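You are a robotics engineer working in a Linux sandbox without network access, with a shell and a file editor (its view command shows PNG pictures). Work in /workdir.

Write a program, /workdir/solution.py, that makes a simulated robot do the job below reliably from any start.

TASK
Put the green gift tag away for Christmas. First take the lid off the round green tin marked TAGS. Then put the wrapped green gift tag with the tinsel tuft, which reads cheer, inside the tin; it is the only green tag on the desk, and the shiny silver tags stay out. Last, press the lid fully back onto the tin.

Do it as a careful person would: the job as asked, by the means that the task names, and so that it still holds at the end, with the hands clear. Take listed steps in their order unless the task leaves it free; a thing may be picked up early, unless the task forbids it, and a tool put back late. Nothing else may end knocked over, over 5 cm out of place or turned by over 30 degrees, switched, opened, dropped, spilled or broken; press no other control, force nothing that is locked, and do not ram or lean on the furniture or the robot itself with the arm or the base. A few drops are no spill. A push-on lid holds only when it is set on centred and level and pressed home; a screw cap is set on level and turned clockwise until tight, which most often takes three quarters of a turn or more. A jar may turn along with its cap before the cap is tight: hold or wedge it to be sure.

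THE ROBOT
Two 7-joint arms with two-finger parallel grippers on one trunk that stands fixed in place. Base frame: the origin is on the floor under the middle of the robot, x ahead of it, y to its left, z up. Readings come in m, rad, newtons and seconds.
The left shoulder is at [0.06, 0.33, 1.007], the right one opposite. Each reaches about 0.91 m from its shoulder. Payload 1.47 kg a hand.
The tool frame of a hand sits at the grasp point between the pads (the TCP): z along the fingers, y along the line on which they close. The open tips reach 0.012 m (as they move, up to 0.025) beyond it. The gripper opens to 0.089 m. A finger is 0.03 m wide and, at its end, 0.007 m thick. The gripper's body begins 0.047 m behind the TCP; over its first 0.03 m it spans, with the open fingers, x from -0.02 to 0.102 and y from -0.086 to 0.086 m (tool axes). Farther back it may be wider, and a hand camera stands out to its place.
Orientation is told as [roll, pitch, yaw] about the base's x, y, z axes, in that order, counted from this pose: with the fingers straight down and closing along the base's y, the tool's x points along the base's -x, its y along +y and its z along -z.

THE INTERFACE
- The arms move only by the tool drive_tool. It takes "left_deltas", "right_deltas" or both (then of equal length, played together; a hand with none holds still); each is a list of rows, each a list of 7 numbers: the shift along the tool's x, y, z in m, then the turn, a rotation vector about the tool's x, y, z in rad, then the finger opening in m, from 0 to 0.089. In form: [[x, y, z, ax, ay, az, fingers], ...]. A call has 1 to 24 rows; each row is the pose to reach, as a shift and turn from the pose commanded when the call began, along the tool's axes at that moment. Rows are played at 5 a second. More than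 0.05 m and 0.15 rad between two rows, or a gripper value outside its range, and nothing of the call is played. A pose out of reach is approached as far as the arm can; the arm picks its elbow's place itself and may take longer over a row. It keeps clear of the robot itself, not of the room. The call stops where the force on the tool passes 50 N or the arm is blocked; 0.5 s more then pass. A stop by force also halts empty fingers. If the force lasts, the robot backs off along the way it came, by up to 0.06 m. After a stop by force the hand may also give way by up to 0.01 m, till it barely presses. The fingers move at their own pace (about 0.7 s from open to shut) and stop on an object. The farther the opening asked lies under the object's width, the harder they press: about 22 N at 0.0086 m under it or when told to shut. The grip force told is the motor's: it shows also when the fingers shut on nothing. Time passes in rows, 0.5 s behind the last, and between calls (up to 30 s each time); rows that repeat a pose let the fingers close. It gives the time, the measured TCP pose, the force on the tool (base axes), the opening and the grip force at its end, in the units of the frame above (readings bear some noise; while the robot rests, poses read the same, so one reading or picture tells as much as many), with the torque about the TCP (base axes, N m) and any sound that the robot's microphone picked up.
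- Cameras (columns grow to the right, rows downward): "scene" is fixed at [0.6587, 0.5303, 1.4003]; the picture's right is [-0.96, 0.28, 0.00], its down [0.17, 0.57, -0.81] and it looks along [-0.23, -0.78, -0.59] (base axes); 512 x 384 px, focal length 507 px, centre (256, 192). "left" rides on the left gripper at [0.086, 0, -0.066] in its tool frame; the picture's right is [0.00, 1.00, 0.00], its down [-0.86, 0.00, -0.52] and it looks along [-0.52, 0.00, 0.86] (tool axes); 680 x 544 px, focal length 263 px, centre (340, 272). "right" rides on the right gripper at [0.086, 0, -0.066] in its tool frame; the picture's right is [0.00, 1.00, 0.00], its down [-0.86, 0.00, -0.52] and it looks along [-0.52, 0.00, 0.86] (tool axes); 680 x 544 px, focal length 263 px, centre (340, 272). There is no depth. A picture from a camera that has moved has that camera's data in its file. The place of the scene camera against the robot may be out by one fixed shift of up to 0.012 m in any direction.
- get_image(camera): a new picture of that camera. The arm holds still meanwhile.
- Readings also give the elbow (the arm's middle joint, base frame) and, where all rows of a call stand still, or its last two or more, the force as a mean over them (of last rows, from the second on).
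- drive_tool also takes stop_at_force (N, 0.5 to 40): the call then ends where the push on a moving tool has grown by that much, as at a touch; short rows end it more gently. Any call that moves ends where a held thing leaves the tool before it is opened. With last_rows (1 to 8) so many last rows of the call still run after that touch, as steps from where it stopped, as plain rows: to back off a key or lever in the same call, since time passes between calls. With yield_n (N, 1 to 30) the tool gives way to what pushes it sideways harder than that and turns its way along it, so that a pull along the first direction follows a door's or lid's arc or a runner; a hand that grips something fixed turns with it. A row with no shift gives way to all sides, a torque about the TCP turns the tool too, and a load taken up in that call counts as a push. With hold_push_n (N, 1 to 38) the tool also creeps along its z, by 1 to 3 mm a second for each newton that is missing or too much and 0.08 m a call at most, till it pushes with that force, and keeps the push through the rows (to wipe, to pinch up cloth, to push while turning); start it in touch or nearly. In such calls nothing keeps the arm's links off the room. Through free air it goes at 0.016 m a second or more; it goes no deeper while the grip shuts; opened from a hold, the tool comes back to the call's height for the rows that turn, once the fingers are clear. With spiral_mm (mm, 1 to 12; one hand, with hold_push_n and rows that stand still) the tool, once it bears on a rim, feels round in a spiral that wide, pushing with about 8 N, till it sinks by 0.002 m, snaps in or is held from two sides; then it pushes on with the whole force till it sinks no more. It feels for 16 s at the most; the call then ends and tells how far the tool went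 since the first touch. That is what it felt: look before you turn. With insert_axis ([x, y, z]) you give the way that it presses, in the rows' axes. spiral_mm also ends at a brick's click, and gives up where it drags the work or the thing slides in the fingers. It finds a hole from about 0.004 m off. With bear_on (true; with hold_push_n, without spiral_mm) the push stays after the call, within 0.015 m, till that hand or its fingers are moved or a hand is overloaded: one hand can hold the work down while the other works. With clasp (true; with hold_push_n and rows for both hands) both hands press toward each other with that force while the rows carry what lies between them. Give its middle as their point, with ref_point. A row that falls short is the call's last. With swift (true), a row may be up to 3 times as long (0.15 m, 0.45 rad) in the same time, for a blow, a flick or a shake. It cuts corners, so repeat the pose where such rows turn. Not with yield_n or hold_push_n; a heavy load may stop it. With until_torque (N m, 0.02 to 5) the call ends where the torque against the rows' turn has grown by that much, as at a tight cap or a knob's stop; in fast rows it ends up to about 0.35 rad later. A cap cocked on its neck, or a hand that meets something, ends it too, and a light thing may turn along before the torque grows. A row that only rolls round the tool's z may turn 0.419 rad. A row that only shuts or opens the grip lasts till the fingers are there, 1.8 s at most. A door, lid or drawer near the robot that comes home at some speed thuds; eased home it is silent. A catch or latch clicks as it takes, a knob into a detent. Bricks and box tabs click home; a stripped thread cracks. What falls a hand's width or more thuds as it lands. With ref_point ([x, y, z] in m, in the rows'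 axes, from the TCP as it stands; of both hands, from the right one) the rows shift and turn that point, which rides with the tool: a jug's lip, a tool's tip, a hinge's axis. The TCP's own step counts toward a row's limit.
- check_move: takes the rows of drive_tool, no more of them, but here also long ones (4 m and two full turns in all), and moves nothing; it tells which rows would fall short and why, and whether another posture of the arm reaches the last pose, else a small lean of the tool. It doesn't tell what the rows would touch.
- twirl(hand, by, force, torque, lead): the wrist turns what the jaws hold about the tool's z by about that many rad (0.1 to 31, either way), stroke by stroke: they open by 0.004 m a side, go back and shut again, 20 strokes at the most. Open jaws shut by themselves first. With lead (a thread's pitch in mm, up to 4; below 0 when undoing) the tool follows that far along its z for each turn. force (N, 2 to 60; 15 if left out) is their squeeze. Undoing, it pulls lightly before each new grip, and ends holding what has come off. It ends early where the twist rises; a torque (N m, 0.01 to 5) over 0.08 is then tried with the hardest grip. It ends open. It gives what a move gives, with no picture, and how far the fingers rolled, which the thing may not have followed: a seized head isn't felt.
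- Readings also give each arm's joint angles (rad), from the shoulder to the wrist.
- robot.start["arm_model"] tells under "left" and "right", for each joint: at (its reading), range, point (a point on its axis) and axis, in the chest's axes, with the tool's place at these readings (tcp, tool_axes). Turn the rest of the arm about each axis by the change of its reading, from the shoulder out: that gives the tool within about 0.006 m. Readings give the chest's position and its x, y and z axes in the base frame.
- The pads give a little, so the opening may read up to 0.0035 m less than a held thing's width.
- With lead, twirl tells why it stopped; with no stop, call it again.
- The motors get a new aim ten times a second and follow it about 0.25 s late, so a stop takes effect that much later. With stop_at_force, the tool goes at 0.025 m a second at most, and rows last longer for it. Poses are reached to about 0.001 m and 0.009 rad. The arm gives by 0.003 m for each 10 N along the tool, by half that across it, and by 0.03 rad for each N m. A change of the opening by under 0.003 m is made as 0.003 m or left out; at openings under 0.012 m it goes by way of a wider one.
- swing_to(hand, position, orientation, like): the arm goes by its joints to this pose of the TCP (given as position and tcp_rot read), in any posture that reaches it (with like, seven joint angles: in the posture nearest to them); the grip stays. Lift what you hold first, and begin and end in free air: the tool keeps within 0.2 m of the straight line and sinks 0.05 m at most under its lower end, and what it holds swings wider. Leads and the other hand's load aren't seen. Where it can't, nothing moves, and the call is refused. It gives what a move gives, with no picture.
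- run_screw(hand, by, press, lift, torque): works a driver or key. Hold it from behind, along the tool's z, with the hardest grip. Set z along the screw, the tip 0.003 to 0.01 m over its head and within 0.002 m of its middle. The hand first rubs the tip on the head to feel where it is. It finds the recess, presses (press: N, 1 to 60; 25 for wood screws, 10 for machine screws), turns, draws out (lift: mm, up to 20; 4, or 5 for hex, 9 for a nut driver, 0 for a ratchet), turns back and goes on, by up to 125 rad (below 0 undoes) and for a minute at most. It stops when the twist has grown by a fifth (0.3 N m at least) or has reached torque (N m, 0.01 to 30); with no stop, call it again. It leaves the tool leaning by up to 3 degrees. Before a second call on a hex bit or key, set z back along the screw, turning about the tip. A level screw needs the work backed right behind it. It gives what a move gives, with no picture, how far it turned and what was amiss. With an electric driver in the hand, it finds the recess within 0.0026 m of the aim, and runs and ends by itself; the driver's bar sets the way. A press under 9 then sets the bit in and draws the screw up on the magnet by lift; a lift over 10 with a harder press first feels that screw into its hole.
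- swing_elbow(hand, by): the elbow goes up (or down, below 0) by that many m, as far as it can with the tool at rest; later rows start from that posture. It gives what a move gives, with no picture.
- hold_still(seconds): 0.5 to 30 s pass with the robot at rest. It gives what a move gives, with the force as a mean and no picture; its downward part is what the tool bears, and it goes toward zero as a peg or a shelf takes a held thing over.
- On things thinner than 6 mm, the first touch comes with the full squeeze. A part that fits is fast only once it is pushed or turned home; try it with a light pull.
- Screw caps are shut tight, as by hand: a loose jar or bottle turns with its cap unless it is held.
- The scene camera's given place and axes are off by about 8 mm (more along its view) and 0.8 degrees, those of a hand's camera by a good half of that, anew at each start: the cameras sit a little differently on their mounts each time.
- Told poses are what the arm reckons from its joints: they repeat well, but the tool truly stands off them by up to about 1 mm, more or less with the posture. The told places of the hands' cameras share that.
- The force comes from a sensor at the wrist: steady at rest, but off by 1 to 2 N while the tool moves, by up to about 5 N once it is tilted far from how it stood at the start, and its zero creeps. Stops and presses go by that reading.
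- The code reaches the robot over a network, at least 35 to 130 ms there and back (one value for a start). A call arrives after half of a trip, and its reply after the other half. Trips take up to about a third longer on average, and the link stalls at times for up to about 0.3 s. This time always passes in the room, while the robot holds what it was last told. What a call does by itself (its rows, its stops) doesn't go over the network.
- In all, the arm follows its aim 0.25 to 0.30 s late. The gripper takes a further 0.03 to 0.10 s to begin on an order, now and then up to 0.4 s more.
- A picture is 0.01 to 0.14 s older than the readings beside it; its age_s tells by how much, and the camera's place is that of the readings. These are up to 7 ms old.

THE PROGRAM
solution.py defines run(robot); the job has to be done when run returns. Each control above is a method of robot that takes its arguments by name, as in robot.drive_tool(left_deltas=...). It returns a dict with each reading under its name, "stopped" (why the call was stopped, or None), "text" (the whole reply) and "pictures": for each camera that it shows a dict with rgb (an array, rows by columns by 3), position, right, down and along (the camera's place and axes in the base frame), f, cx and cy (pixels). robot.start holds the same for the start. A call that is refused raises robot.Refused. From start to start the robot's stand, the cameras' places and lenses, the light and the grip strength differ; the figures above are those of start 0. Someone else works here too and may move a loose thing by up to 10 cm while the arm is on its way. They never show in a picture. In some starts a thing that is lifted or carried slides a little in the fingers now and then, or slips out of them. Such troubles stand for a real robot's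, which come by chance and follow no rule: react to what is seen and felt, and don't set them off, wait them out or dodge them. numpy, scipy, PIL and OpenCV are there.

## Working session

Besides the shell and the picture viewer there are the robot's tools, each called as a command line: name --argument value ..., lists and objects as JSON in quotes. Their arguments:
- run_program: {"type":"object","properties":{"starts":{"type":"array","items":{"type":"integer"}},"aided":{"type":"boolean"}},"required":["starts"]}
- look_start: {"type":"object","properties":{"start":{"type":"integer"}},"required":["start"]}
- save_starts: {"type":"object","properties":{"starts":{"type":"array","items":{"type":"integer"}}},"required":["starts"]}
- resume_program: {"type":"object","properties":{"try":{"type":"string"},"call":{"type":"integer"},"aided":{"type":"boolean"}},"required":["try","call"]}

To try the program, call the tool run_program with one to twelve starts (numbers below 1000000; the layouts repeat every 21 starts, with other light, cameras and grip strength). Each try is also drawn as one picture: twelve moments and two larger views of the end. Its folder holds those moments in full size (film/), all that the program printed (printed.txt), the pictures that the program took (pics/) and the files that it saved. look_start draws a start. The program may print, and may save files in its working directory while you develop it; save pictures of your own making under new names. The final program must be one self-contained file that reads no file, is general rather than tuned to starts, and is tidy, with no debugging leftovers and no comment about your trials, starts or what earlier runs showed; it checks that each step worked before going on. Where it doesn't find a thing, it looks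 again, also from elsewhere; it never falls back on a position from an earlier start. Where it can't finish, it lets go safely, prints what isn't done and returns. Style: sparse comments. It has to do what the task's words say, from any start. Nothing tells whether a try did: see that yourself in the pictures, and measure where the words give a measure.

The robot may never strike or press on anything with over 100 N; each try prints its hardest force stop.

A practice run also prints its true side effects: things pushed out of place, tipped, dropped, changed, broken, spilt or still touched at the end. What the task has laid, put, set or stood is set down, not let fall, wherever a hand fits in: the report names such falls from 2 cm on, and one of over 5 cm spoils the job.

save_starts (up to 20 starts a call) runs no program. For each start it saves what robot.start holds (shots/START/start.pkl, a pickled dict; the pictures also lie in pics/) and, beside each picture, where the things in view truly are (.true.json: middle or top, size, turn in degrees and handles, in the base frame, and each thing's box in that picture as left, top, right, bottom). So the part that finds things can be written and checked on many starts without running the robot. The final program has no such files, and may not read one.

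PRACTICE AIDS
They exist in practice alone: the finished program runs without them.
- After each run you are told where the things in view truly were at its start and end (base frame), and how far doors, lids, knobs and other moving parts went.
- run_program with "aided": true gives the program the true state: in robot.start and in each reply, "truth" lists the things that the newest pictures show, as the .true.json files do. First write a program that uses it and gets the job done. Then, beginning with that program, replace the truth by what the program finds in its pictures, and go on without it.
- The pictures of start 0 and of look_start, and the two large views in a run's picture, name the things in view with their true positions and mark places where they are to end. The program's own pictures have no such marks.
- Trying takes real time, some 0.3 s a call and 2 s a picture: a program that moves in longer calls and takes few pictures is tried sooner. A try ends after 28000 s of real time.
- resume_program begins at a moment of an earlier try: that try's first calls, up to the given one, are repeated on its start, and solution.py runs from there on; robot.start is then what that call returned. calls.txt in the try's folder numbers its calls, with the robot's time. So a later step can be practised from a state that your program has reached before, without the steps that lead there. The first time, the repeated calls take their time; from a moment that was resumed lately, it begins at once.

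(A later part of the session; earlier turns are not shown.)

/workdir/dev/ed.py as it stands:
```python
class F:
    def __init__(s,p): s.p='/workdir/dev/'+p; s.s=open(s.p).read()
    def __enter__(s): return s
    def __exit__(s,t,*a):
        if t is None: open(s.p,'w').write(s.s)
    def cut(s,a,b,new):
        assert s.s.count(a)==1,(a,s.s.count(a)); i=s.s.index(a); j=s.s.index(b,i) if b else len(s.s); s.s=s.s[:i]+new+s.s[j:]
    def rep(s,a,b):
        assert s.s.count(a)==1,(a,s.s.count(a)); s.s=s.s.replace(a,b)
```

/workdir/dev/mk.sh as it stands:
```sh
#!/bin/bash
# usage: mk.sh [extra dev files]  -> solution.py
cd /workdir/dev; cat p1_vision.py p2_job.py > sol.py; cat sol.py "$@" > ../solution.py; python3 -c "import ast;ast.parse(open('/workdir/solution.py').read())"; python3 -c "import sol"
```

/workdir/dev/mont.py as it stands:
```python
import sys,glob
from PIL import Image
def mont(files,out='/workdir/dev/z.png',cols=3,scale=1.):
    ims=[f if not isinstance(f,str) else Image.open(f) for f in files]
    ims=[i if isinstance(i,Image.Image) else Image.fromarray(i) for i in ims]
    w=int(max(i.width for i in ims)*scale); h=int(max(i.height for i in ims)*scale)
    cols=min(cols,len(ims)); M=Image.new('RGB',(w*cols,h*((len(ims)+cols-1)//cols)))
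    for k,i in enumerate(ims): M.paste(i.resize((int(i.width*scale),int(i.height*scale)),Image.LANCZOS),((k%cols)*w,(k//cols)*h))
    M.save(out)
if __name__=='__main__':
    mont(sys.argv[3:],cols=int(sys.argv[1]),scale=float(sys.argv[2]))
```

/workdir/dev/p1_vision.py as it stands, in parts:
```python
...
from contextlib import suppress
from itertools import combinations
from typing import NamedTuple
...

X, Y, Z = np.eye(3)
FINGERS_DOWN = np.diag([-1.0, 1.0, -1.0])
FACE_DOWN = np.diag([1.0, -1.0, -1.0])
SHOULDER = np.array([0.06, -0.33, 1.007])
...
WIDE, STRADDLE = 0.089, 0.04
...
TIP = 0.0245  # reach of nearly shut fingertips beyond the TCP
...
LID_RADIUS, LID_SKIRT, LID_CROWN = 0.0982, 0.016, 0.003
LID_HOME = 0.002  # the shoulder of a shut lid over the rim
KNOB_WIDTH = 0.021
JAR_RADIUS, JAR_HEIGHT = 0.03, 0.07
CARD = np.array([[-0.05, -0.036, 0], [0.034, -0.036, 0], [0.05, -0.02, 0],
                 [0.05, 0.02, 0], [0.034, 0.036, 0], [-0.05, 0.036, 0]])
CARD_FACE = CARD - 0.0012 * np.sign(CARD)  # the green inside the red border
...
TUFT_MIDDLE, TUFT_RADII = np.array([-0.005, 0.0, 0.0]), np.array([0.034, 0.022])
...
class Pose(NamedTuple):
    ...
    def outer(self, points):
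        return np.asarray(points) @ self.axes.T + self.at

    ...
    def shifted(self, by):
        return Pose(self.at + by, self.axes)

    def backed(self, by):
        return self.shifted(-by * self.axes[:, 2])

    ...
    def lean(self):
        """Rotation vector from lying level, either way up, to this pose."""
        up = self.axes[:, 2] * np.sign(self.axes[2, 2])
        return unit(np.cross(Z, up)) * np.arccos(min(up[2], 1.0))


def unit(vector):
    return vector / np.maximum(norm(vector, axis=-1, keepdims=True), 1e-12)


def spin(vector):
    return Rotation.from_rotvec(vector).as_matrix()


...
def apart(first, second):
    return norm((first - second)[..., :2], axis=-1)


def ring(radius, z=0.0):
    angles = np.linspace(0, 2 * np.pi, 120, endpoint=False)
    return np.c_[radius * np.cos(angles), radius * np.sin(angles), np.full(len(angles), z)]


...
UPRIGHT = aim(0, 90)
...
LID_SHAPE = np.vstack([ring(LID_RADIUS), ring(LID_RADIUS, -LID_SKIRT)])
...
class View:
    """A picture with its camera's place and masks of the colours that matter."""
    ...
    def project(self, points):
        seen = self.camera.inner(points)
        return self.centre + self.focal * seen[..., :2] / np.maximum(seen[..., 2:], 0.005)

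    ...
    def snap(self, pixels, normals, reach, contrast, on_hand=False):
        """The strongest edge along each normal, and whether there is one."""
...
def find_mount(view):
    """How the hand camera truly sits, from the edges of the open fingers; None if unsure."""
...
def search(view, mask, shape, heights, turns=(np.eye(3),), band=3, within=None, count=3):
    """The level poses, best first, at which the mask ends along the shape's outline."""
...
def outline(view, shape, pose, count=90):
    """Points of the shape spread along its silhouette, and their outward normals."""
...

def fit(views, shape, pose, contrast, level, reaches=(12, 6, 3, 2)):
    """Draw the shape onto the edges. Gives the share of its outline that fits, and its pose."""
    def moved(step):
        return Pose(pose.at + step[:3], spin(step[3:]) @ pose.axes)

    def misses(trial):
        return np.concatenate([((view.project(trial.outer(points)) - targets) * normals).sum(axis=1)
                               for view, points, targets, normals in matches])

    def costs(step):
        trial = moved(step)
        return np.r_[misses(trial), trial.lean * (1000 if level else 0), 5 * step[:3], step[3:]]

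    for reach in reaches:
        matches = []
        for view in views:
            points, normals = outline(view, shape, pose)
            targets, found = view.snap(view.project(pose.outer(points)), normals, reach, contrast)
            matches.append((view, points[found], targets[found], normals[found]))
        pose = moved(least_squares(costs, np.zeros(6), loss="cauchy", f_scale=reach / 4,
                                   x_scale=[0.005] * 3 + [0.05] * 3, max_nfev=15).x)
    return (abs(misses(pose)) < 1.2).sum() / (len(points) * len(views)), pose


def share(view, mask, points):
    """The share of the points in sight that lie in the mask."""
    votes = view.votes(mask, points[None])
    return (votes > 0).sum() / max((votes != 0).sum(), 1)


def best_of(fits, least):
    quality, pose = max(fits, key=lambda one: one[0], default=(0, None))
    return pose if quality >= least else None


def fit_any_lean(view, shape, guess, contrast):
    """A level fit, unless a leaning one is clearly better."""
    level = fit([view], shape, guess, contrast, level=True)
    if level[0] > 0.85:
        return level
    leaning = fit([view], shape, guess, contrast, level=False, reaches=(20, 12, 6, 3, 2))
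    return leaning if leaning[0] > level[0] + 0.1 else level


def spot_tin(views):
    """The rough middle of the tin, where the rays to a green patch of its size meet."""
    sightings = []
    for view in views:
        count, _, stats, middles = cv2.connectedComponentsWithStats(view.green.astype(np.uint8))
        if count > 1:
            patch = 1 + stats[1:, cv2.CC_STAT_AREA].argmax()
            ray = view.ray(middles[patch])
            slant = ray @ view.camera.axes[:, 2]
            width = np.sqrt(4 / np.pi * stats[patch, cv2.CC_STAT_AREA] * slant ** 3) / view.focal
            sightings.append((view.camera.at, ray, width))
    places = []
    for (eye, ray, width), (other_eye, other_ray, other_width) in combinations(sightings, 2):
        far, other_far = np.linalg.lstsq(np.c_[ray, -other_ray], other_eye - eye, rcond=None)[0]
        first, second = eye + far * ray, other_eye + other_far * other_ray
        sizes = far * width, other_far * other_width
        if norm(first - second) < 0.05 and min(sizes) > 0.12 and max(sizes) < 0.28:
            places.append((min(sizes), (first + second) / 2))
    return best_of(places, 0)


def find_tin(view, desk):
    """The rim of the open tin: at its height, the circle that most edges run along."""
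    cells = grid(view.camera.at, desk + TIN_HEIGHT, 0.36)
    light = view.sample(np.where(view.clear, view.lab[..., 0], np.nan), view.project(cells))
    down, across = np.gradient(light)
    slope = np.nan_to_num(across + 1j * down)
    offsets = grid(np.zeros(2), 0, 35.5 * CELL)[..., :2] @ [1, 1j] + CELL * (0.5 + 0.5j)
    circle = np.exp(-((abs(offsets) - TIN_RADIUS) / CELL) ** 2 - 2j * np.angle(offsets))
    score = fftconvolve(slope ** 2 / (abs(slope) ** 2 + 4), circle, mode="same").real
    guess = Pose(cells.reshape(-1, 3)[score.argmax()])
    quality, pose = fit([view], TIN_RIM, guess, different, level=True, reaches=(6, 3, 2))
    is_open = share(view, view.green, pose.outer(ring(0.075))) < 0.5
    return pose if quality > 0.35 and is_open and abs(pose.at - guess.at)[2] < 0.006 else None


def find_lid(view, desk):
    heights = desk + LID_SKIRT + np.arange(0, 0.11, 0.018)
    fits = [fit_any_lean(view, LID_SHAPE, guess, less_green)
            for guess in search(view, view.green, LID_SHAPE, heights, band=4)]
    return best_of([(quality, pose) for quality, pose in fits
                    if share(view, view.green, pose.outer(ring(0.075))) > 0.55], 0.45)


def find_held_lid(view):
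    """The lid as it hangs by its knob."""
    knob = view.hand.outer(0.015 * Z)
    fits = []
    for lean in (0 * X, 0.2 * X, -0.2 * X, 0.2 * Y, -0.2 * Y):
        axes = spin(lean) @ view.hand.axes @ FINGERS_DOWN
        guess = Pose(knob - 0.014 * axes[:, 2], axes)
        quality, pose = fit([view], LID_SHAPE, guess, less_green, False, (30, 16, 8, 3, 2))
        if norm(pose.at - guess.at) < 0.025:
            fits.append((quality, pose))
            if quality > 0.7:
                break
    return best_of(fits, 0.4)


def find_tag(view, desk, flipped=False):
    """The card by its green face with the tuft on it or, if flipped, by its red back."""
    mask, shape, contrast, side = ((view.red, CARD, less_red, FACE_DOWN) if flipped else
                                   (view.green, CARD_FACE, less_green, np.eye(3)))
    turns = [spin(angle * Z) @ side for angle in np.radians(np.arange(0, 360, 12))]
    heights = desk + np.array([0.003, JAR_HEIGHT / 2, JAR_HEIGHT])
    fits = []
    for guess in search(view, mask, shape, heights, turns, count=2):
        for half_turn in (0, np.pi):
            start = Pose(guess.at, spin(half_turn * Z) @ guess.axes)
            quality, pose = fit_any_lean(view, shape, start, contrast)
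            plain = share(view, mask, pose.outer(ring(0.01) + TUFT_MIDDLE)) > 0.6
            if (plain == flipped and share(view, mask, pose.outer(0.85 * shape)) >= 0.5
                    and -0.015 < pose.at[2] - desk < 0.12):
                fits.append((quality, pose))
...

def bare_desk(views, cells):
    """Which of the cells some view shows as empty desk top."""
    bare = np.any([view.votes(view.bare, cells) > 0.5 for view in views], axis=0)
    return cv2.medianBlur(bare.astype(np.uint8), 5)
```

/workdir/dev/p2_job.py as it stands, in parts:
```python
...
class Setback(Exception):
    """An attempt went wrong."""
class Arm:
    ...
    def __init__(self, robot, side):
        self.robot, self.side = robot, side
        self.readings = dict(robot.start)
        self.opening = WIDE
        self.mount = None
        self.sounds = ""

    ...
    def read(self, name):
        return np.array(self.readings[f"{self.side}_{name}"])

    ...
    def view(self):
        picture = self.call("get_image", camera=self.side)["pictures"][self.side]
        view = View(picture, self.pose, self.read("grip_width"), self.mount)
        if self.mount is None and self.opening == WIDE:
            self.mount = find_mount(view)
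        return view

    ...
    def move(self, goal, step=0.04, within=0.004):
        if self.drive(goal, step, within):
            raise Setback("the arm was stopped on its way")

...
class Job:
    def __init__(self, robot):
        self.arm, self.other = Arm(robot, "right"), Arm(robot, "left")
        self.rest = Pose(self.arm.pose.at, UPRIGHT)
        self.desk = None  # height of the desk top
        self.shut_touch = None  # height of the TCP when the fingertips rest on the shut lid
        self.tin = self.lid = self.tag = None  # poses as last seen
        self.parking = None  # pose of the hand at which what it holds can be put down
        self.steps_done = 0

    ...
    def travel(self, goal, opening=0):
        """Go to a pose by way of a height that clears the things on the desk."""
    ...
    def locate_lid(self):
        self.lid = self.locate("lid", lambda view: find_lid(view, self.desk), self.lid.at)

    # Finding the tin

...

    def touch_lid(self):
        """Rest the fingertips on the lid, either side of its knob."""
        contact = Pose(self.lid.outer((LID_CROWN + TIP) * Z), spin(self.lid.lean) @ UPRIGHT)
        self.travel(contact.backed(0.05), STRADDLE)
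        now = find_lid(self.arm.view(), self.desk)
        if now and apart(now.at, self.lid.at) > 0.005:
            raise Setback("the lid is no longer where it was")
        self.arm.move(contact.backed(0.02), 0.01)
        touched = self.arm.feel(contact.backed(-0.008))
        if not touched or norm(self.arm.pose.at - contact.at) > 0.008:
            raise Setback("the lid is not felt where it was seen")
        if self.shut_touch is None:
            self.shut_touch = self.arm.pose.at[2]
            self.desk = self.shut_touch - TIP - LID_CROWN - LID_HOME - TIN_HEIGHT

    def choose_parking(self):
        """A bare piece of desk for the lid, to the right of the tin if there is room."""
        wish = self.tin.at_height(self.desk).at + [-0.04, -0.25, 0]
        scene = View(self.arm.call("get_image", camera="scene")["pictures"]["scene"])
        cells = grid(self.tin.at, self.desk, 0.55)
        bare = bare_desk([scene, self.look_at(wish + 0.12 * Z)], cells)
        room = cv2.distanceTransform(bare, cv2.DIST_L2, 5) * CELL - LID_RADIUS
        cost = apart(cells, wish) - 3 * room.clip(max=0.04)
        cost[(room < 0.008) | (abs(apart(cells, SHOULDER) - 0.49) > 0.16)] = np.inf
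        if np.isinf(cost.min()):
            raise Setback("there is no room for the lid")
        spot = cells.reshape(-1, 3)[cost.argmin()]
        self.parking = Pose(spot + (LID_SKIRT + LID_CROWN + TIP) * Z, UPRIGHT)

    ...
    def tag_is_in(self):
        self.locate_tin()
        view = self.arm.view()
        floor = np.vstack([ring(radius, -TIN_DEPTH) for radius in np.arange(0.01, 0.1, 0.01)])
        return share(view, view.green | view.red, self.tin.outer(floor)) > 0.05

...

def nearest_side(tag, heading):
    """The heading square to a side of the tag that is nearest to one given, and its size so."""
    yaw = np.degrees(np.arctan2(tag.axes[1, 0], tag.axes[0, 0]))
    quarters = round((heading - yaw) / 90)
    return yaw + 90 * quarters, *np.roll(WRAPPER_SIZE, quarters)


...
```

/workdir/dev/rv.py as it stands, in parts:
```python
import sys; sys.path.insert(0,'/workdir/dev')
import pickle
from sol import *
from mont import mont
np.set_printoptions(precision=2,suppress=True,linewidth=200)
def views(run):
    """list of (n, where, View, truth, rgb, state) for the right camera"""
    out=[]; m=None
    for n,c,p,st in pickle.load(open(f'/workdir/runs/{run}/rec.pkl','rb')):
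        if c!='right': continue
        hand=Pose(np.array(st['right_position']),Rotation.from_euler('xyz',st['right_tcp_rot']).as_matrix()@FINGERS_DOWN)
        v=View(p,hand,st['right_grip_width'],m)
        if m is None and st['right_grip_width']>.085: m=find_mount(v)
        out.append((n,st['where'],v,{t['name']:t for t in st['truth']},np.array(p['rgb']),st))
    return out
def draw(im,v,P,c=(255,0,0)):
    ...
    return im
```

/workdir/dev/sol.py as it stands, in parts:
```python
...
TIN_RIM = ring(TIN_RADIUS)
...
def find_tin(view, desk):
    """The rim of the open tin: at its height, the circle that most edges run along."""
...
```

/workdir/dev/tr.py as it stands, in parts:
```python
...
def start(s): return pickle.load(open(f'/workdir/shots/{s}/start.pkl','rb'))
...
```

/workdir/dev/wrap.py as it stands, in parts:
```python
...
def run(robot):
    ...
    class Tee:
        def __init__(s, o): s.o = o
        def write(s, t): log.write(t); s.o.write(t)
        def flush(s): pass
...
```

View /workdir/dev/z.png

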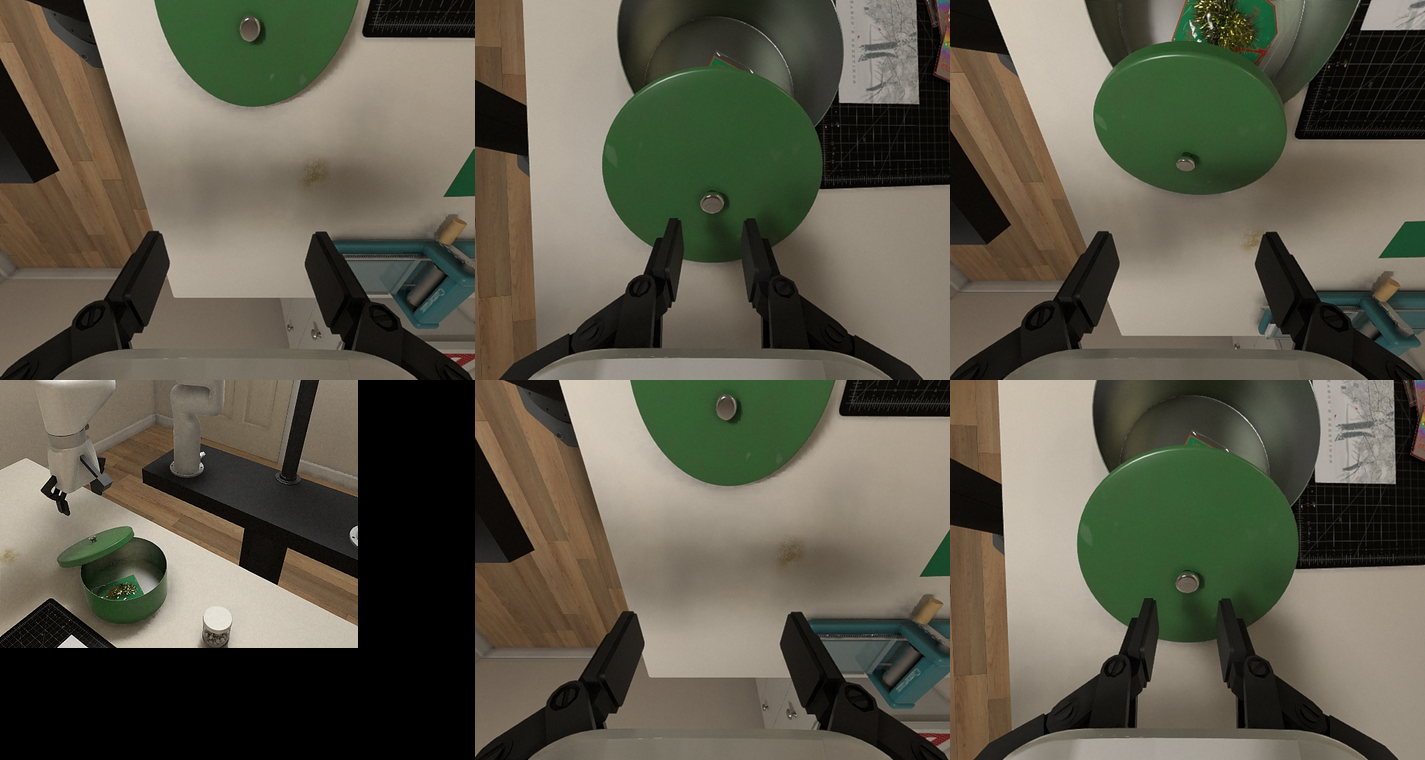

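```bash
cd /workdir/dev && python3 - <<'E'
from ed import F
with F('p1_vision.py') as f:
    f.cut("def fit_any_lean","def spot_tin",'''def best_fit(view, shape, guesses, contrast, plausible):
    """The best plausible pose: a level one, unless a leaning one fits clearly better."""
    fits = [fit([view], shape, guess, contrast, level=True) for guess in guesses]
    if not any(quality > 0.85 and plausible(pose) for quality, pose in fits):
        for guess, lean in product(guesses[:2], LEANS):
            quality, pose = fit([view], shape, guess.turned(0.45 * lean), contrast, level=False)
            fits.append((quality - 0.1, pose))
    return best_of([(quality, pose) for quality, pose in fits if plausible(pose)], 0.45)


''')
    f.rep("def fit(views, shape, pose, contrast, level, reaches=(12, 6, 3, 2)):","def fit(views, shape, pose, contrast, level, reaches=None):")
    f.rep("    for reach in reaches:\n","    for reach in reaches or ((12, 6, 3, 2) if level else (30, 16, 8, 3, 2)):\n")
    f.rep("import combinations","import combinations, product")
    f.rep("    def backed(","    def turned(self, by):\n        return Pose(self.at, spin(by) @ self.axes)\n\n    def backed(")
    f.rep("        return Pose(pose.at + step[:3], spin(step[3:]) @ pose.axes)","        return pose.shifted(step[:3]).turned(step[3:])")
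    f.rep("X, Y, Z = np.eye(3)\n","X, Y, Z = np.eye(3)\nLEANS = [0 * X, X, -X, Y, -Y]\n")
    f.cut("def find_lid(","def bare_desk",'''def find_lid(view, desk):
    """The lid: green all over, with the knob in its middle."""
    def plausible(pose):
        return (share(view, view.green, pose.outer(ring(0.075))) > 0.55
                and share(view, view.green, pose.outer(ring(0.007, KNOB_TOP))) < 0.25)

    heights = desk + LID_SKIRT + np.arange(0, 0.11, 0.018)
    guesses = search(view, view.green, LID_SHAPE, heights, band=4)
    return best_fit(view, LID_SHAPE, guesses, less_green, plausible)


def find_held_lid(view):
    """The lid as it hangs by its knob."""
    guess = Pose(view.hand.outer((TIP + LID_CROWN) * Z), view.hand.axes @ FINGERS_DOWN)
    fits = [fit([view], LID_SHAPE, guess.turned(0.2 * lean), less_green, level=False)
            for lean in LEANS]
    return best_of([one for one in fits if norm(one[1].at - guess.at) < 0.025], 0.4)


def find_tag(view, desk, flipped=False):
    """The card by its green face with the tuft on it or, if flipped, by its red back."""
    mask, shape, contrast, side = ((view.red, CARD, less_red, FACE_DOWN) if flipped else
                                   (view.green, CARD_FACE, less_green, np.eye(3)))

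    def plausible(pose):
        plain = share(view, mask, pose.outer(ring(0.01) + TUFT_MIDDLE)) > 0.6
        return (plain == flipped and share(view, mask, pose.outer(0.85 * shape)) >= 0.5
                and -0.015 < pose.at[2] - desk < 0.12)

    turns = [spin(angle * Z) @ side for angle in np.radians(np.arange(0, 360, 12))]
    heights = desk + np.array([0.003, JAR_HEIGHT / 2, JAR_HEIGHT])
    guesses = [guess.turned(angle * Z) for guess in search(view, mask, shape, heights, turns, count=2)
               for angle in (0, np.pi)]
    return best_fit(view, shape, guesses, contrast, plausible)


''')
    f.rep("KNOB_WIDTH = 0.021","KNOB_WIDTH, KNOB_TOP = 0.021, 0.017")
with F('p2_job.py') as f:
    f.cut("    def touch_lid(self):","        self.arm.move(contact.backed(0.02), 0.01)",'''    def touch_lid(self):
        """Rest the fingertips on the lid, either side of its knob."""
        self.travel(on_knob(self.lid).backed(0.05), STRADDLE)
        quality, self.lid = fit([self.lid_view, self.arm.view()], LID_SHAPE, self.lid, less_green,
                                level=False, reaches=(8, 4, 2))
        print('two-view %.2f' % quality, self.lid.at.round(4), np.degrees(self.lid.lean).round(1)) # DEV
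        if quality < 0.6:
            raise Setback("the lid is no longer where it was")
        contact = on_knob(self.lid)
''')
    f.rep("def nearest_side(",'''def on_knob(lid):
    return Pose(lid.outer((LID_CROWN + TIP) * Z), UPRIGHT).turned(lid.lean)


def nearest_side(''')
    f.rep("find_lid(view, self.desk), self.lid.at)\n","find_lid(view, self.desk), self.lid.at)\n        self.lid_view = self.arm.last_view\n")
    f.rep("""        view = View(picture, self.pose, self.read("grip_width"), self.mount)
        if self.mount is None and self.opening == WIDE:
            self.mount = find_mount(view)
        return view""","""        self.last_view = View(picture, self.pose, self.read("grip_width"), self.mount)
        if self.mount is None and self.opening == WIDE:
            self.mount = find_mount(self.last_view)
        return self.last_view""")
    f.rep("        self.mount = None\n","        self.mount = self.last_view = None\n")
    f.rep("        view = self.arm.view()\n        floor","        view = self.arm.last_view\n        floor")
    f.rep("        self.parking = None","        self.lid_view = None\n        self.parking = None")
with F('wrap.py') as f:
    f.rep("        def write(s, t): log.write(t); s.o.write(t)","        def write(s, t): log.write(t); (t[:4] in ('Done', 'Not ')) and s.o.write(t)")
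E
cat > i_lid.py <<'E'
def _drop(robot, kw, frac, w=.05):
    rows = kw['right_deltas']; k = frac * len(rows); n = int(k)
    part = rows[:n] + [[v * frac for v in rows[-1][:6]] + [0]]
    robot.drive_tool(right_deltas=part)
    robot.drive_tool(right_deltas=[[0] * 6 + [w]])
    robot.drive_tool(right_deltas=[[0, 0, -.03, 0, 0, 0, w]] * 3)
    kw['right_deltas'] = [[0] * 7]; kw.pop('stop_at_force', None)
    print('INJECT drop at %.2f' % frac)
def inject(robot, name, kw, where, st, T):
    rng = st.setdefault('rng', np.random.default_rng(int(abs(robot.start['right_position'][0]) * 1e4) + SEED))
    rows = kw.get('right_deltas')
    if rows and rows[-1][6] == 0 and 'tag' not in where and norm(rows[-1][:2]) > .2 and st.setdefault('drops', 0) < 2:
        if 'put_down' in where and st['drops']: return
        st['drops'] += 1; f = rng.uniform(.02, .75)
        _drop(robot, kw, f if 'put_down' in where else 1 - f)
SEED = 0
E
./mk.sh wrap.py i_lid.py
```

```text
(no output)
```

run_program --starts '[0,1,2,3,4,5]' --aided true

```text
start 0: the program ran to its end; ended at 238 s after 164 calls; force stops 0; side effects: none; picture: runs/016_start0/film.png
truly, at the start (base frame, m): tag tin middle [0.62, -0.15, 0.801], turned -90.0 degrees; gift tag middle [0.6, 0.09, 0.833], turned -90.0 degrees; jar lid middle [0.6, 0.09, 0.822], turned -90.0 degrees; pearl beads jar middle [0.6, 0.09, 0.792], turned -90.0 degrees; lid middle [0.62, -0.15, 0.847], turned -90.0 degrees
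truly, at the end (base frame, m): tag tin middle [0.62, -0.15, 0.801], turned -90.0 degrees; gift tag middle [0.644, -0.162, 0.768], turned -119.0 degrees; lid middle [0.62, -0.15, 0.847], turned -88.0 degrees
truly, parts that move: cover of the winter card turns from 0 (shut) to 170 (open) degrees: -0 at the start, -0 to -0 on the way, -0 at the end; press cover plate turns from 0 (shut) to 108 (open) degrees: 0 at the start, 0 to 0 on the way, 0 at the end; press bed slides from 0 (shut) to 250 (open) mm: 0 at the start, 0 to 0 on the way, 0 at the end
Done.

start 1: the program ran to its end; ended at 266 s after 187 calls; force stops 0; side effects: none; picture: runs/016_start1/film.png
truly, at the start (base frame, m): tag tin middle [0.57, -0.05, 0.801], turned -90.0 degrees; gift tag middle [0.55, 0.19, 0.833], turned -90.0 degrees; lid middle [0.57, -0.05, 0.847], turned -90.0 degrees; jar lid middle [0.55, 0.19, 0.822], turned -90.0 degrees; pearl beads jar middle [0.55, 0.19, 0.792], turned -90.0 degrees
truly, at the end (base frame, m): tag tin middle [0.571, -0.05, 0.801], turned -90.0 degrees; gift tag middle [0.594, -0.063, 0.768], turned -119.0 degrees; lid middle [0.571, -0.05, 0.847], turned -86.0 degrees; jar lid middle [0.55, 0.189, 0.822], turned -90.0 degrees; pearl beads jar middle [0.55, 0.189, 0.792], turned -90.0 degrees
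truly, parts that move: cover of the winter card turns from 0 (shut) to 170 (open) degrees: -0 at the start, -0 to -0 on the way, -0 at the end; press cover plate turns from 0 (shut) to 108 (open) degrees: 0 at the start, 0 to 0 on the way, 0 at the end
Done.

start 2: the program ran to its end; ended at 209 s after 148 calls; force stops 0; side effects: none; picture: runs/016_start2/film.png
truly, at the start (base frame, m): tag tin middle [0.62, -0.1, 0.801], turned -90.0 degrees; gift tag middle [0.6, 0.14, 0.833], turned -90.0 degrees; lid middle [0.62, -0.1, 0.847], turned -90.0 degrees; pearl beads jar middle [0.6, 0.14, 0.792], turned -90.0 degrees
truly, at the end (base frame, m): tag tin middle [0.619, -0.1, 0.801], turned -90.0 degrees; gift tag middle [0.643, -0.111, 0.768], turned -119.0 degrees; lid middle [0.619, -0.1, 0.847], turned -77.0 degrees
truly, parts that move: cover of the winter card turns from 0 (shut) to 170 (open) degrees: -0 at the start, -0 to -0 on the way, -0 at the end; press cover plate turns from 0 (shut) to 108 (open) degrees: 0 at the start, 0 to 0 on the way, 0 at the end; press bed slides from 0 (shut) to 250 (open) mm: 0 at the start, 0 to 0 on the way, 0 at the end
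Done.

start 3: the program ran to its end; ended at 222 s after 159 calls; force stops 0; side effects: none; picture: runs/016_start3/film.png
truly, at the start (base frame, m): tag tin middle [0.62, -0.15, 0.801], turned -90.0 degrees; gift tag middle [0.6, 0.09, 0.833], turned -90.0 degrees; lid middle [0.62, -0.15, 0.847], turned -90.0 degrees; pearl beads jar middle [0.6, 0.09, 0.792], turned -90.0 degrees
truly, at the end (base frame, m): tag tin middle [0.619, -0.151, 0.801], turned -90.0 degrees; gift tag middle [0.643, -0.159, 0.768], turned -120.0 degrees; lid middle [0.619, -0.151, 0.847], turned -90.0 degrees
truly, parts that move: cover of the winter card turns from 0 (shut) to 170 (open) degrees: -0 at the start, -0 to -0 on the way, -0 at the end; press cover plate turns from 0 (shut) to 108 (open) degrees: 0 at the start, 0 to 0 on the way, 0 at the end; press bed slides from 0 (shut) to 250 (open) mm: 0 at the start, 0 to 0 on the way, 0 at the end
Done.

start 4: the program ran to its end; ended at 250 s after 194 calls; force stops 0; side effects: none; picture: runs/016_start4/film.png
truly, at the start (base frame, m): tag tin middle [0.57, -0.05, 0.801], turned -90.0 degrees; gift tag middle [0.55, 0.19, 0.833], turned -90.0 degrees; pearl beads jar middle [0.55, 0.19, 0.792], turned -90.0 degrees; lid middle [0.57, -0.05, 0.847], turned -90.0 degrees; paper sheet middle [0.731, 0.305, 0.761], its own corners [[0.71, 0.432, 0.759], [0.607, 0.338, 0.759], [0.752, 0.178, 0.762], [0.855, 0.272, 0.762]], 100% lying open; paper sheet middle [0.734, 0.31, 0.761], its own corners [[0.71, 0.436, 0.759], [0.609, 0.34, 0.759], [0.757, 0.183, 0.762], [0.859, 0.279, 0.762]], 100% lying open
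truly, at the end (base frame, m): tag tin middle [0.569, -0.051, 0.801], turned -90.0 degrees; gift tag middle [0.594, -0.06, 0.768], turned -116.0 degrees; lid middle [0.569, -0.051, 0.847], turned -86.0 degrees; jar lid middle [0.55, 0.19, 0.822], turned -90.0 degrees; pearl beads jar middle [0.55, 0.19, 0.792], turned -90.0 degrees
truly, parts that move: cover of the winter card turns from 0 (shut) to 170 (open) degrees: -0 at the start, -0 to -0 on the way, -0 at the end; press cover plate turns from 0 (shut) to 108 (open) degrees: 0 at the start, 0 to 0 on the way, 0 at the end; press bed slides from 0 (shut) to 250 (open) mm: 0 at the start, 0 to 0 on the way, 0 at the end
Done.

start 5: the program ran to its end; ended at 199 s after 145 calls; force stops 0; side effects: none; picture: runs/016_start5/film.png
truly, at the start (base frame, m): tag tin middle [0.62, -0.1, 0.801], turned -90.0 degrees; gift tag middle [0.6, 0.14, 0.833], turned -90.0 degrees; lid middle [0.62, -0.1, 0.847], turned -90.0 degrees; pearl beads jar middle [0.6, 0.14, 0.792], turned -90.0 degrees
truly, at the end (base frame, m): tag tin middle [0.619, -0.101, 0.801], turned -90.0 degrees; gift tag middle [0.643, -0.111, 0.768], turned -119.0 degrees; lid middle [0.619, -0.101, 0.847], turned -91.0 degrees
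truly, parts that move: cover of the winter card turns from 0 (shut) to 170 (open) degrees: -0 at the start, -0 to -0 on the way, -0 at the end; press cover plate turns from 0 (shut) to 108 (open) degrees: 0 at the start, 0 to 0 on the way, 0 at the end; press bed slides from 0 (shut) to 250 (open) mm: 0 at the start, 0 to 0 on the way, 0 at the end; floating hinge of the press cover slides from 0 (shut) to 1 (open) mm: -0.3 at the start, -0.3 to -0.3 on the way, -0.3 at the end
Done.
```

```bash
cd /workdir && cat > dev/ev.py <<'E'
"""printed lines with the truth of the preceding call"""
import sys,glob,re
key=sys.argv[1]
for f in sorted(sum((glob.glob(f'/workdir/runs/{a}*') for a in sys.argv[2:]),[])):
    print('==',f.split('/')[-1]); p=''
    for l in open(f+'/log.txt'):
        l=l.rstrip()
        if l[:1].isdigit(): p=l
        elif l:
            m=re.search(r'\| ('+key+r' [^|]*)',p); print(' ',p.split()[0],l.replace('Setback: ','!'),'|',m[1] if m else '')
E
python3 dev/ev.py lid 016
```

```text
== 016_start0
  14 two-view 0.91 [ 0.6203 -0.1496  0.8458] [ 0.3 -0.5  0. ] | lid 620 -150 847 y-90 t0 
  21 INJECT drop at 0.36 | lid 619 -150 891 y-90 t0 
  22 !the fingers are empty. | lid 596 -272 828 y-84 t33 
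  37 two-view 0.90 [ 0.5962 -0.2704  0.8276] [32.4 -7.4  0. ] | lid 596 -272 828 y-84 t33 
  83 two-view 0.93 [ 0.5683 -0.4888  0.7743] [ 0.  -0.2  0. ] | lid 568 -489 776 y-87 t0 
  90 INJECT drop at 0.58 | lid 568 -489 891 y-87 t0 
  91 !the fingers are empty. | lid 599 -284 824 y-86 t30 
  104 two-view 0.81 [ 0.5996 -0.2827  0.8231] [29.5 -5.   0. ] | lid 599 -284 824 y-86 t30 
  127 two-view 0.93 [ 0.5596 -0.5016  0.7742] [-0.1 -0.2  0. ] | lid 559 -502 776 y-88 t0 
  146 two-view 0.93 [ 0.6203 -0.1495  0.8459] [ 0.5 -0.5  0. ] | lid 620 -150 847 y-88 t0 
  158 Done. | lid 620 -150 847 y-88 t0 
== 016_start1
  14 two-view 0.75 [ 0.5698 -0.0484  0.8462] [-0.4 -0.2  0. ] | lid 570 -50 847 y-90 t0 
  21 INJECT drop at 0.24 | lid 570 -51 892 y-90 t0 
  22 !the fingers are empty. | lid 558 -116 853 y-89 t12 
  32 two-view 0.65 [ 0.5572 -0.1153  0.8518] [11.8 -2.3  0. ] | lid 558 -116 853 y-89 t12 
  59 !the tin is no longer where it was. | lid 538 -318 776 y-90 t0 
  107 two-view 0.89 [ 0.5381 -0.3163  0.7742] [-0.5  0.1  0. ] | lid 538 -318 776 y-90 t0 
  114 INJECT drop at 0.89 | lid 537 -318 891 y-90 t0 
  115 !the fingers are empty. | lid 571 -85 856 y-90 t9 
  127 two-view 0.67 [ 0.5701 -0.0834  0.8546] [ 8.6  0.  -0. ] | lid 571 -85 856 y-90 t9 
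  149 two-view 0.90 [ 0.5294 -0.2996  0.7739] [-0.6  0.1  0. ] | lid 530 -301 776 y-90 t0 
  168 two-view 0.90 [ 0.5695 -0.0494  0.846 ] [ 0.2 -0.3  0. ] | lid 570 -50 847 y-86 t0 
  181 Done. | lid 571 -50 847 y-86 t0 
== 016_start2
  14 two-view 0.81 [ 0.6193 -0.0996  0.8458] [ 0.1 -0.1  0. ] | lid 620 -100 847 y-90 t0 
  21 INJECT drop at 0.21 | lid 619 -101 891 y-90 t0 
  22 !the fingers are empty. | lid 588 -233 824 y-73 t30 
  37 two-view 0.88 [ 0.5881 -0.231   0.8229] [29.1 -6.5  0. ] | lid 588 -233 824 y-73 t30 
  83 two-view 0.92 [ 0.5674 -0.455   0.7748] [-0.1 -0.   0. ] | lid 568 -456 776 y-76 t0 
  90 INJECT drop at 0.37 | lid 567 -455 890 y-76 t0 
  91 !the fingers are empty. | lid 588 -323 776 y-77 t0 
  111 two-view 0.92 [ 0.5875 -0.3225  0.7749] [ 0.   0.2 -0. ] | lid 588 -323 776 y-77 t0 
  129 two-view 0.90 [ 0.6179 -0.0994  0.8464] [ 0.2 -0.1  0. ] | lid 618 -100 847 y-77 t0 
  142 Done. | lid 619 -100 847 y-77 t0 
== 016_start3
  14 two-view 0.84 [ 0.6203 -0.1494  0.8464] [ 0.2 -0.1  0. ] | lid 620 -150 847 y-90 t0 
  21 INJECT drop at 0.14 | lid 619 -151 890 y-90 t0 
  22 !the fingers are empty. | lid 609 -197 855 y-87 t10 
  32 two-view 0.89 [ 0.6093 -0.1955  0.8545] [10.3 -2.7  0. ] | lid 609 -197 855 y-87 t10 
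  77 two-view 0.93 [ 0.5802 -0.4159  0.7749] [ 0.   0.2 -0. ] | lid 580 -416 776 y-87 t0 
  84 INJECT drop at 0.50 | lid 579 -417 891 y-87 t0 
  85 !the fingers are empty. | lid 604 -278 826 y-87 t32 
  100 two-view 0.82 [ 0.6045 -0.2769  0.8259] [30.9 -6.2  0. ] | lid 604 -278 826 y-87 t32 
  123 two-view 0.91 [ 0.5595 -0.4913  0.7745] [-0.4  0.1  0. ] | lid 559 -492 776 y-90 t0 
  141 two-view 0.90 [ 0.6192 -0.1501  0.8461] [ 0.3 -0.1  0. ] | lid 619 -151 847 y-90 t0 
  153 Done. | lid 619 -151 847 y-90 t0 
== 016_start4
  14 two-view 0.92 [ 0.5693 -0.0505  0.8453] [-0.2 -0.2  0. ] | lid 570 -50 847 y-90 t0 
  21 INJECT drop at 0.12 | lid 569 -50 892 y-90 t0 
  22 !the fingers are empty. | lid 563 -85 856 y-90 t10 
  30 two-view 0.82 [ 0.5623 -0.0843  0.855 ] [ 9.1 -1.8  0. ] | lid 563 -85 856 y-90 t10 
  76 two-view 0.92 [ 0.5296 -0.3053  0.7736] [-0.6  0.1  0. ] | lid 531 -306 776 y-86 t0 
  83 INJECT drop at 0.49 | lid 530 -306 891 y-86 t0 
  84 !the fingers are empty. | lid 551 -180 826 y-86 t31 
  99 two-view 0.54 [ 0.5501 -0.1784  0.8264] [29.5 -5.8  0. ] | lid 551 -180 826 y-86 t31 
  99 !the lid is no longer where it was. | lid 551 -180 826 y-86 t31 
  109 two-view 0.54 [ 0.5502 -0.1785  0.8256] [29.8 -6.   0. ] | lid 551 -180 826 y-86 t31 
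  109 !the lid is no longer where it was. | lid 551 -180 826 y-86 t31 
  119 two-view 0.46 [ 0.5502 -0.1779  0.826 ] [29.4 -5.9  0. ] | lid 551 -180 826 y-86 t31 
  119 !the lid is no longer where it was. | lid 551 -180 826 y-86 t31 
  129 two-view 0.69 [ 0.5502 -0.1788  0.825 ] [29.9 -5.8  0. ] | lid 551 -180 826 y-86 t31 
  138 !the fingers are empty. | lid 507 -392 776 y-86 t0 
  154 two-view 0.88 [ 0.506  -0.3916  0.7735] [-0.9  0.   0. ] | lid 507 -392 776 y-86 t0 
  175 two-view 0.91 [ 0.5682 -0.0512  0.8454] [-0.1 -0.2  0. ] | lid 569 -51 847 y-86 t0 
  188 Done. | lid 569 -51 847 y-86 t0 
== 016_start5
  14 two-view 0.84 [ 0.6194 -0.0998  0.8448] [-0.9 -0.   0. ] | lid 620 -100 847 y-90 t0 
  21 INJECT drop at 0.67 | lid 619 -100 891 y-90 t0 
  22 !the fingers are empty. | lid 598 -261 820 y-90 t28 
  35 two-view 0.67 [ 0.5976 -0.2605  0.8204] [26.7 -3.6  0. ] | lid 598 -261 820 y-90 t28 
  81 two-view 0.93 [ 0.5583 -0.487   0.7734] [-0.8  0.2  0. ] | lid 559 -487 776 y-91 t0 
  88 INJECT drop at 0.41 | lid 558 -488 892 y-91 t0 
  89 !the fingers are empty. | lid 585 -328 776 y-91 t0 
  109 two-view 0.92 [ 0.5841 -0.3279  0.7734] [-0.8  0.3  0. ] | lid 585 -328 776 y-91 t0 
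  127 two-view 0.87 [ 0.6184 -0.1009  0.8448] [-0.9  0.1  0. ] | lid 619 -101 847 y-91 t0 
  139 Done. | lid 619 -101 847 y-91 t0 
```

```bash
cd /workdir/dev && cat > t.py <<'E'
from rv import *
import sol
of=sol.fit; Q=[]
def fit2(*a,**k):
    x=of(*a,**k); Q.append((a[2],x)); return x
sol.fit=fit2
L=[]
for n,w,v,T,im,st in views('016_start1'):
    if 'lay_tag' in w:
        p=find_tin(v,.759); g,(q,p2)=Q[-1]; print(n,p is not None,q,g.at*1000,p2.at*1000,T['tag tin']['centre']); L.append(draw(im,v,p2.outer(TIN_RIM))[60:460,60:560])
V=views('016_start4')
for n,w,v,T,im,st in V:
    if n in range(110,120) and 'choose' not in w:
        p=find_lid(v,.759); print(n,w,p and (p.at*1000,np.degrees(p.lean),of([v],LID_SHAPE,p,less_green,False,(2,))[0])); L.append(draw(im,v,p.outer(LID_SHAPE))[:400,90:590])
mont(L,cols=4,scale=.75)
E
python3 t.py
```

```text
59 True 0.5444444444444444 [569.81 -46.96 844.  ] [570.43 -48.03 845.55] [0.57, -0.05, 0.801]
87 True 0.6 [571.46 -46.92 844.  ] [570.35 -49.65 844.85] [0.57, -0.05, 0.801]
113 attempt/locate_lid/locate/look_at/view (array([ 550.23, -179.8 ,  824.14]), array([30.25, -5.75,  0.  ]), np.float64(0.8888888888888888))
119 attempt/open_tin/lift_lid/touch_lid/view (array([ 550.24, -178.41,  824.2 ]), array([29.98, -5.84,  0.  ]), np.float64(0.8111111111111111))
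```

View /workdir/dev/z.png

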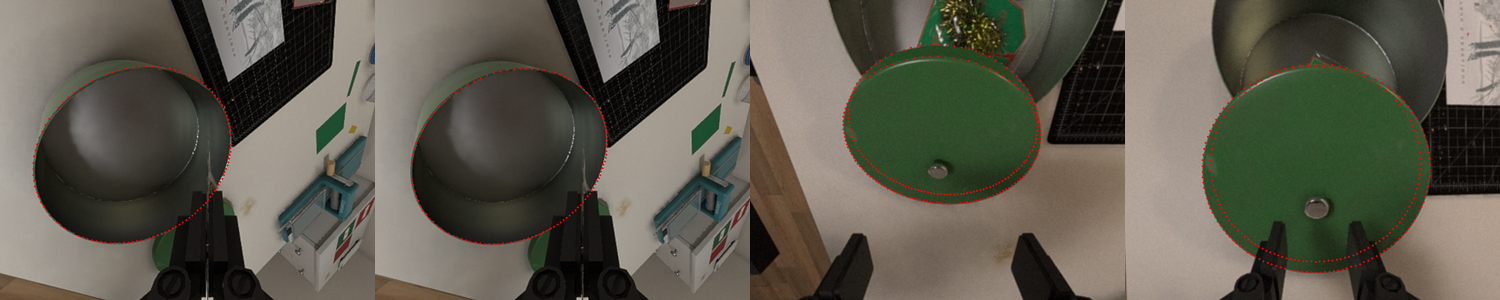

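```bash
cd /workdir/dev && cat > t.py <<'E'
from rv import *
import sol,glob
of=sol.fit; Q=[]
def fit2(*a,**k):
    x=of(*a,**k); Q.append((a[2],x)); return x
sol.fit=fit2
R={}
for f in sorted(glob.glob('/workdir/runs/01[346]_*')):
  for n,w,v,T,im,st in views(f.split('/')[-1]):
    if 'lay_tag' in w:
        for d in (.757,.758,.7595,.761):
            p=find_tin(v,d); g,(q,p2)=Q[-1]; c=np.r_[T['tag tin']['centre'][:2],.844]
            R.setdefault('guess',[]).append([0,*((g.at-c)*1000)])
            if p is None: print(f[-12:],d,q,(g.at-c)*1000,(p2.at-c)*1000,share(v, v.green, p2.outer(ring(0.075))))
            for r in ((6,3,2),(12,6,3,2),(8,6,3,2)):
                q,p=of([v],TIN_RIM,g,different,True,r); R.setdefault(r,[]).append([q,*((p.at-c)*1000)])
for k,e in R.items(): e=np.array(e); print(k,len(e),e[:,0].min(),e.mean(0),abs(e).max(0))
E
python3 t.py
```

```text
/013_start19 0.758 0.6222222222222222 [ 0.52  2.46 -1.  ] [0.58 4.16 5.37] 0.0
guess 124 0.0 [ 0.    0.56  1.39 -0.13] [0.   3.24 4.53 2.  ]
(6, 3, 2) 124 0.4888888888888889 [0.59 0.94 0.46 1.34] [0.7  2.58 4.16 5.37]
(12, 6, 3, 2) 124 0.4666666666666667 [0.59 0.94 0.42 1.3 ] [0.69 2.42 2.16 3.14]
(8, 6, 3, 2) 124 0.37777777777777777 [0.59 0.95 0.42 1.29] [0.68 2.45 2.31 2.96]
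```

```bash
cd /workdir/dev && python3 - <<'E'
from ed import F
with F('p1_vision.py') as f:
    f.cut("        up = self.axes[:, 2] * np.sign","\n\ndef unit","""        axis = np.cross(Z, self.axes[:, 2]) * np.sign(self.axes[2, 2])
        return unit(axis) * np.arcsin(min(norm(axis), 1.0))
""")
    f.cut("def fit(views","def share(",'''def fit(view, shape, pose, contrast, level):
    """Draw the shape onto the edges. Gives the share of its outline that fits, and its pose."""
    def misses(trial):
        return ((view.project(trial.outer(points)) - targets) * normals).sum(axis=1)[found]

    def costs(step):
        trial = pose.shifted(step[:3]).turned(step[3:])
        return np.r_[misses(trial), trial.lean * (1000 if level else 0), 5 * step[:3], step[3:]]

    for reach in (12, 6, 3, 2) if level else (30, 16, 8, 3, 2):
        points, normals = outline(view, shape, pose)
        targets, found = view.snap(view.project(pose.outer(points)), normals, reach, contrast)
        step = least_squares(costs, np.zeros(6), loss="cauchy", f_scale=reach / 4,
                             x_scale=[0.005] * 3 + [0.05] * 3, max_nfev=15).x
        pose = pose.shifted(step[:3]).turned(step[3:])
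    return (abs(misses(pose)) < 1.2).sum() / len(points), pose


''')
    f.s=f.s.replace("fit([view],","fit(view,").replace(", reaches=(6, 3, 2))",")")
with F('p2_job.py') as f:
    f.cut("        self.travel(on_knob(self.lid)","        self.arm.move(contact.backed(0.02), 0.01)",'''        contact = Pose(self.lid.outer((LID_CROWN + TIP) * Z), UPRIGHT).turned(self.lid.lean)
        self.travel(contact.backed(0.05), STRADDLE)
        quality, now = fit(self.arm.view(), LID_SHAPE, self.lid, less_green, level=False)
        print('again %.2f' % quality, self.lid.at.round(4), np.degrees(self.lid.lean).round(1), (1000 * (now.at - self.lid.at)).round(1)) # DEV
        if quality < 0.3 or norm(now.at - self.lid.at) > 0.006:
            raise Setback("the lid is no longer where it was")
''')
    f.cut("def on_knob(","def nearest_side","")
    f.rep("        self.lid_view = self.arm.last_view\n",""); f.rep("        self.lid_view = None\n","")
    f.rep("        room = cv2","        bare[(apart(cells, self.lid.at) < 0.14) & (apart(cells, self.tin.at) > 0.11)] = 1\n        room = cv2")
E
cat > i_tag.py <<'E'
def _drop(robot, kw, frac, w=.03):
    rows = kw['right_deltas']; k = frac * len(rows); n = int(k)
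    part = rows[:n] + [[v * frac for v in rows[-1][:6]] + [0]]
    robot.drive_tool(right_deltas=part)
    robot.drive_tool(right_deltas=[[0] * 6 + [w]] * 5)
    kw['right_deltas'] = [[0] * 7]; kw.pop('stop_at_force', None)
    print('INJECT drop at %.2f' % frac)
def inject(robot, name, kw, where, st, T):
    rng = st.setdefault('rng', np.random.default_rng(int(abs(robot.start['right_position'][0]) * 1e4) + SEED))
    rows = kw.get('right_deltas')
    if rows and rows[-1][6] == 0 and 'lay_tag' in where and norm(rows[-1][:3]) > .15 and not st.get('drops'):
        st['drops'] = 1
        _drop(robot, kw, rng.uniform(0, .65))
    if STOP and st.get('drops') and ('lift_tag' in where or st['n'] > 90): raise KeyboardInterrupt
SEED = 0; STOP = True
E
./mk.sh wrap.py i_tag.py
```

```text
(no output)
```

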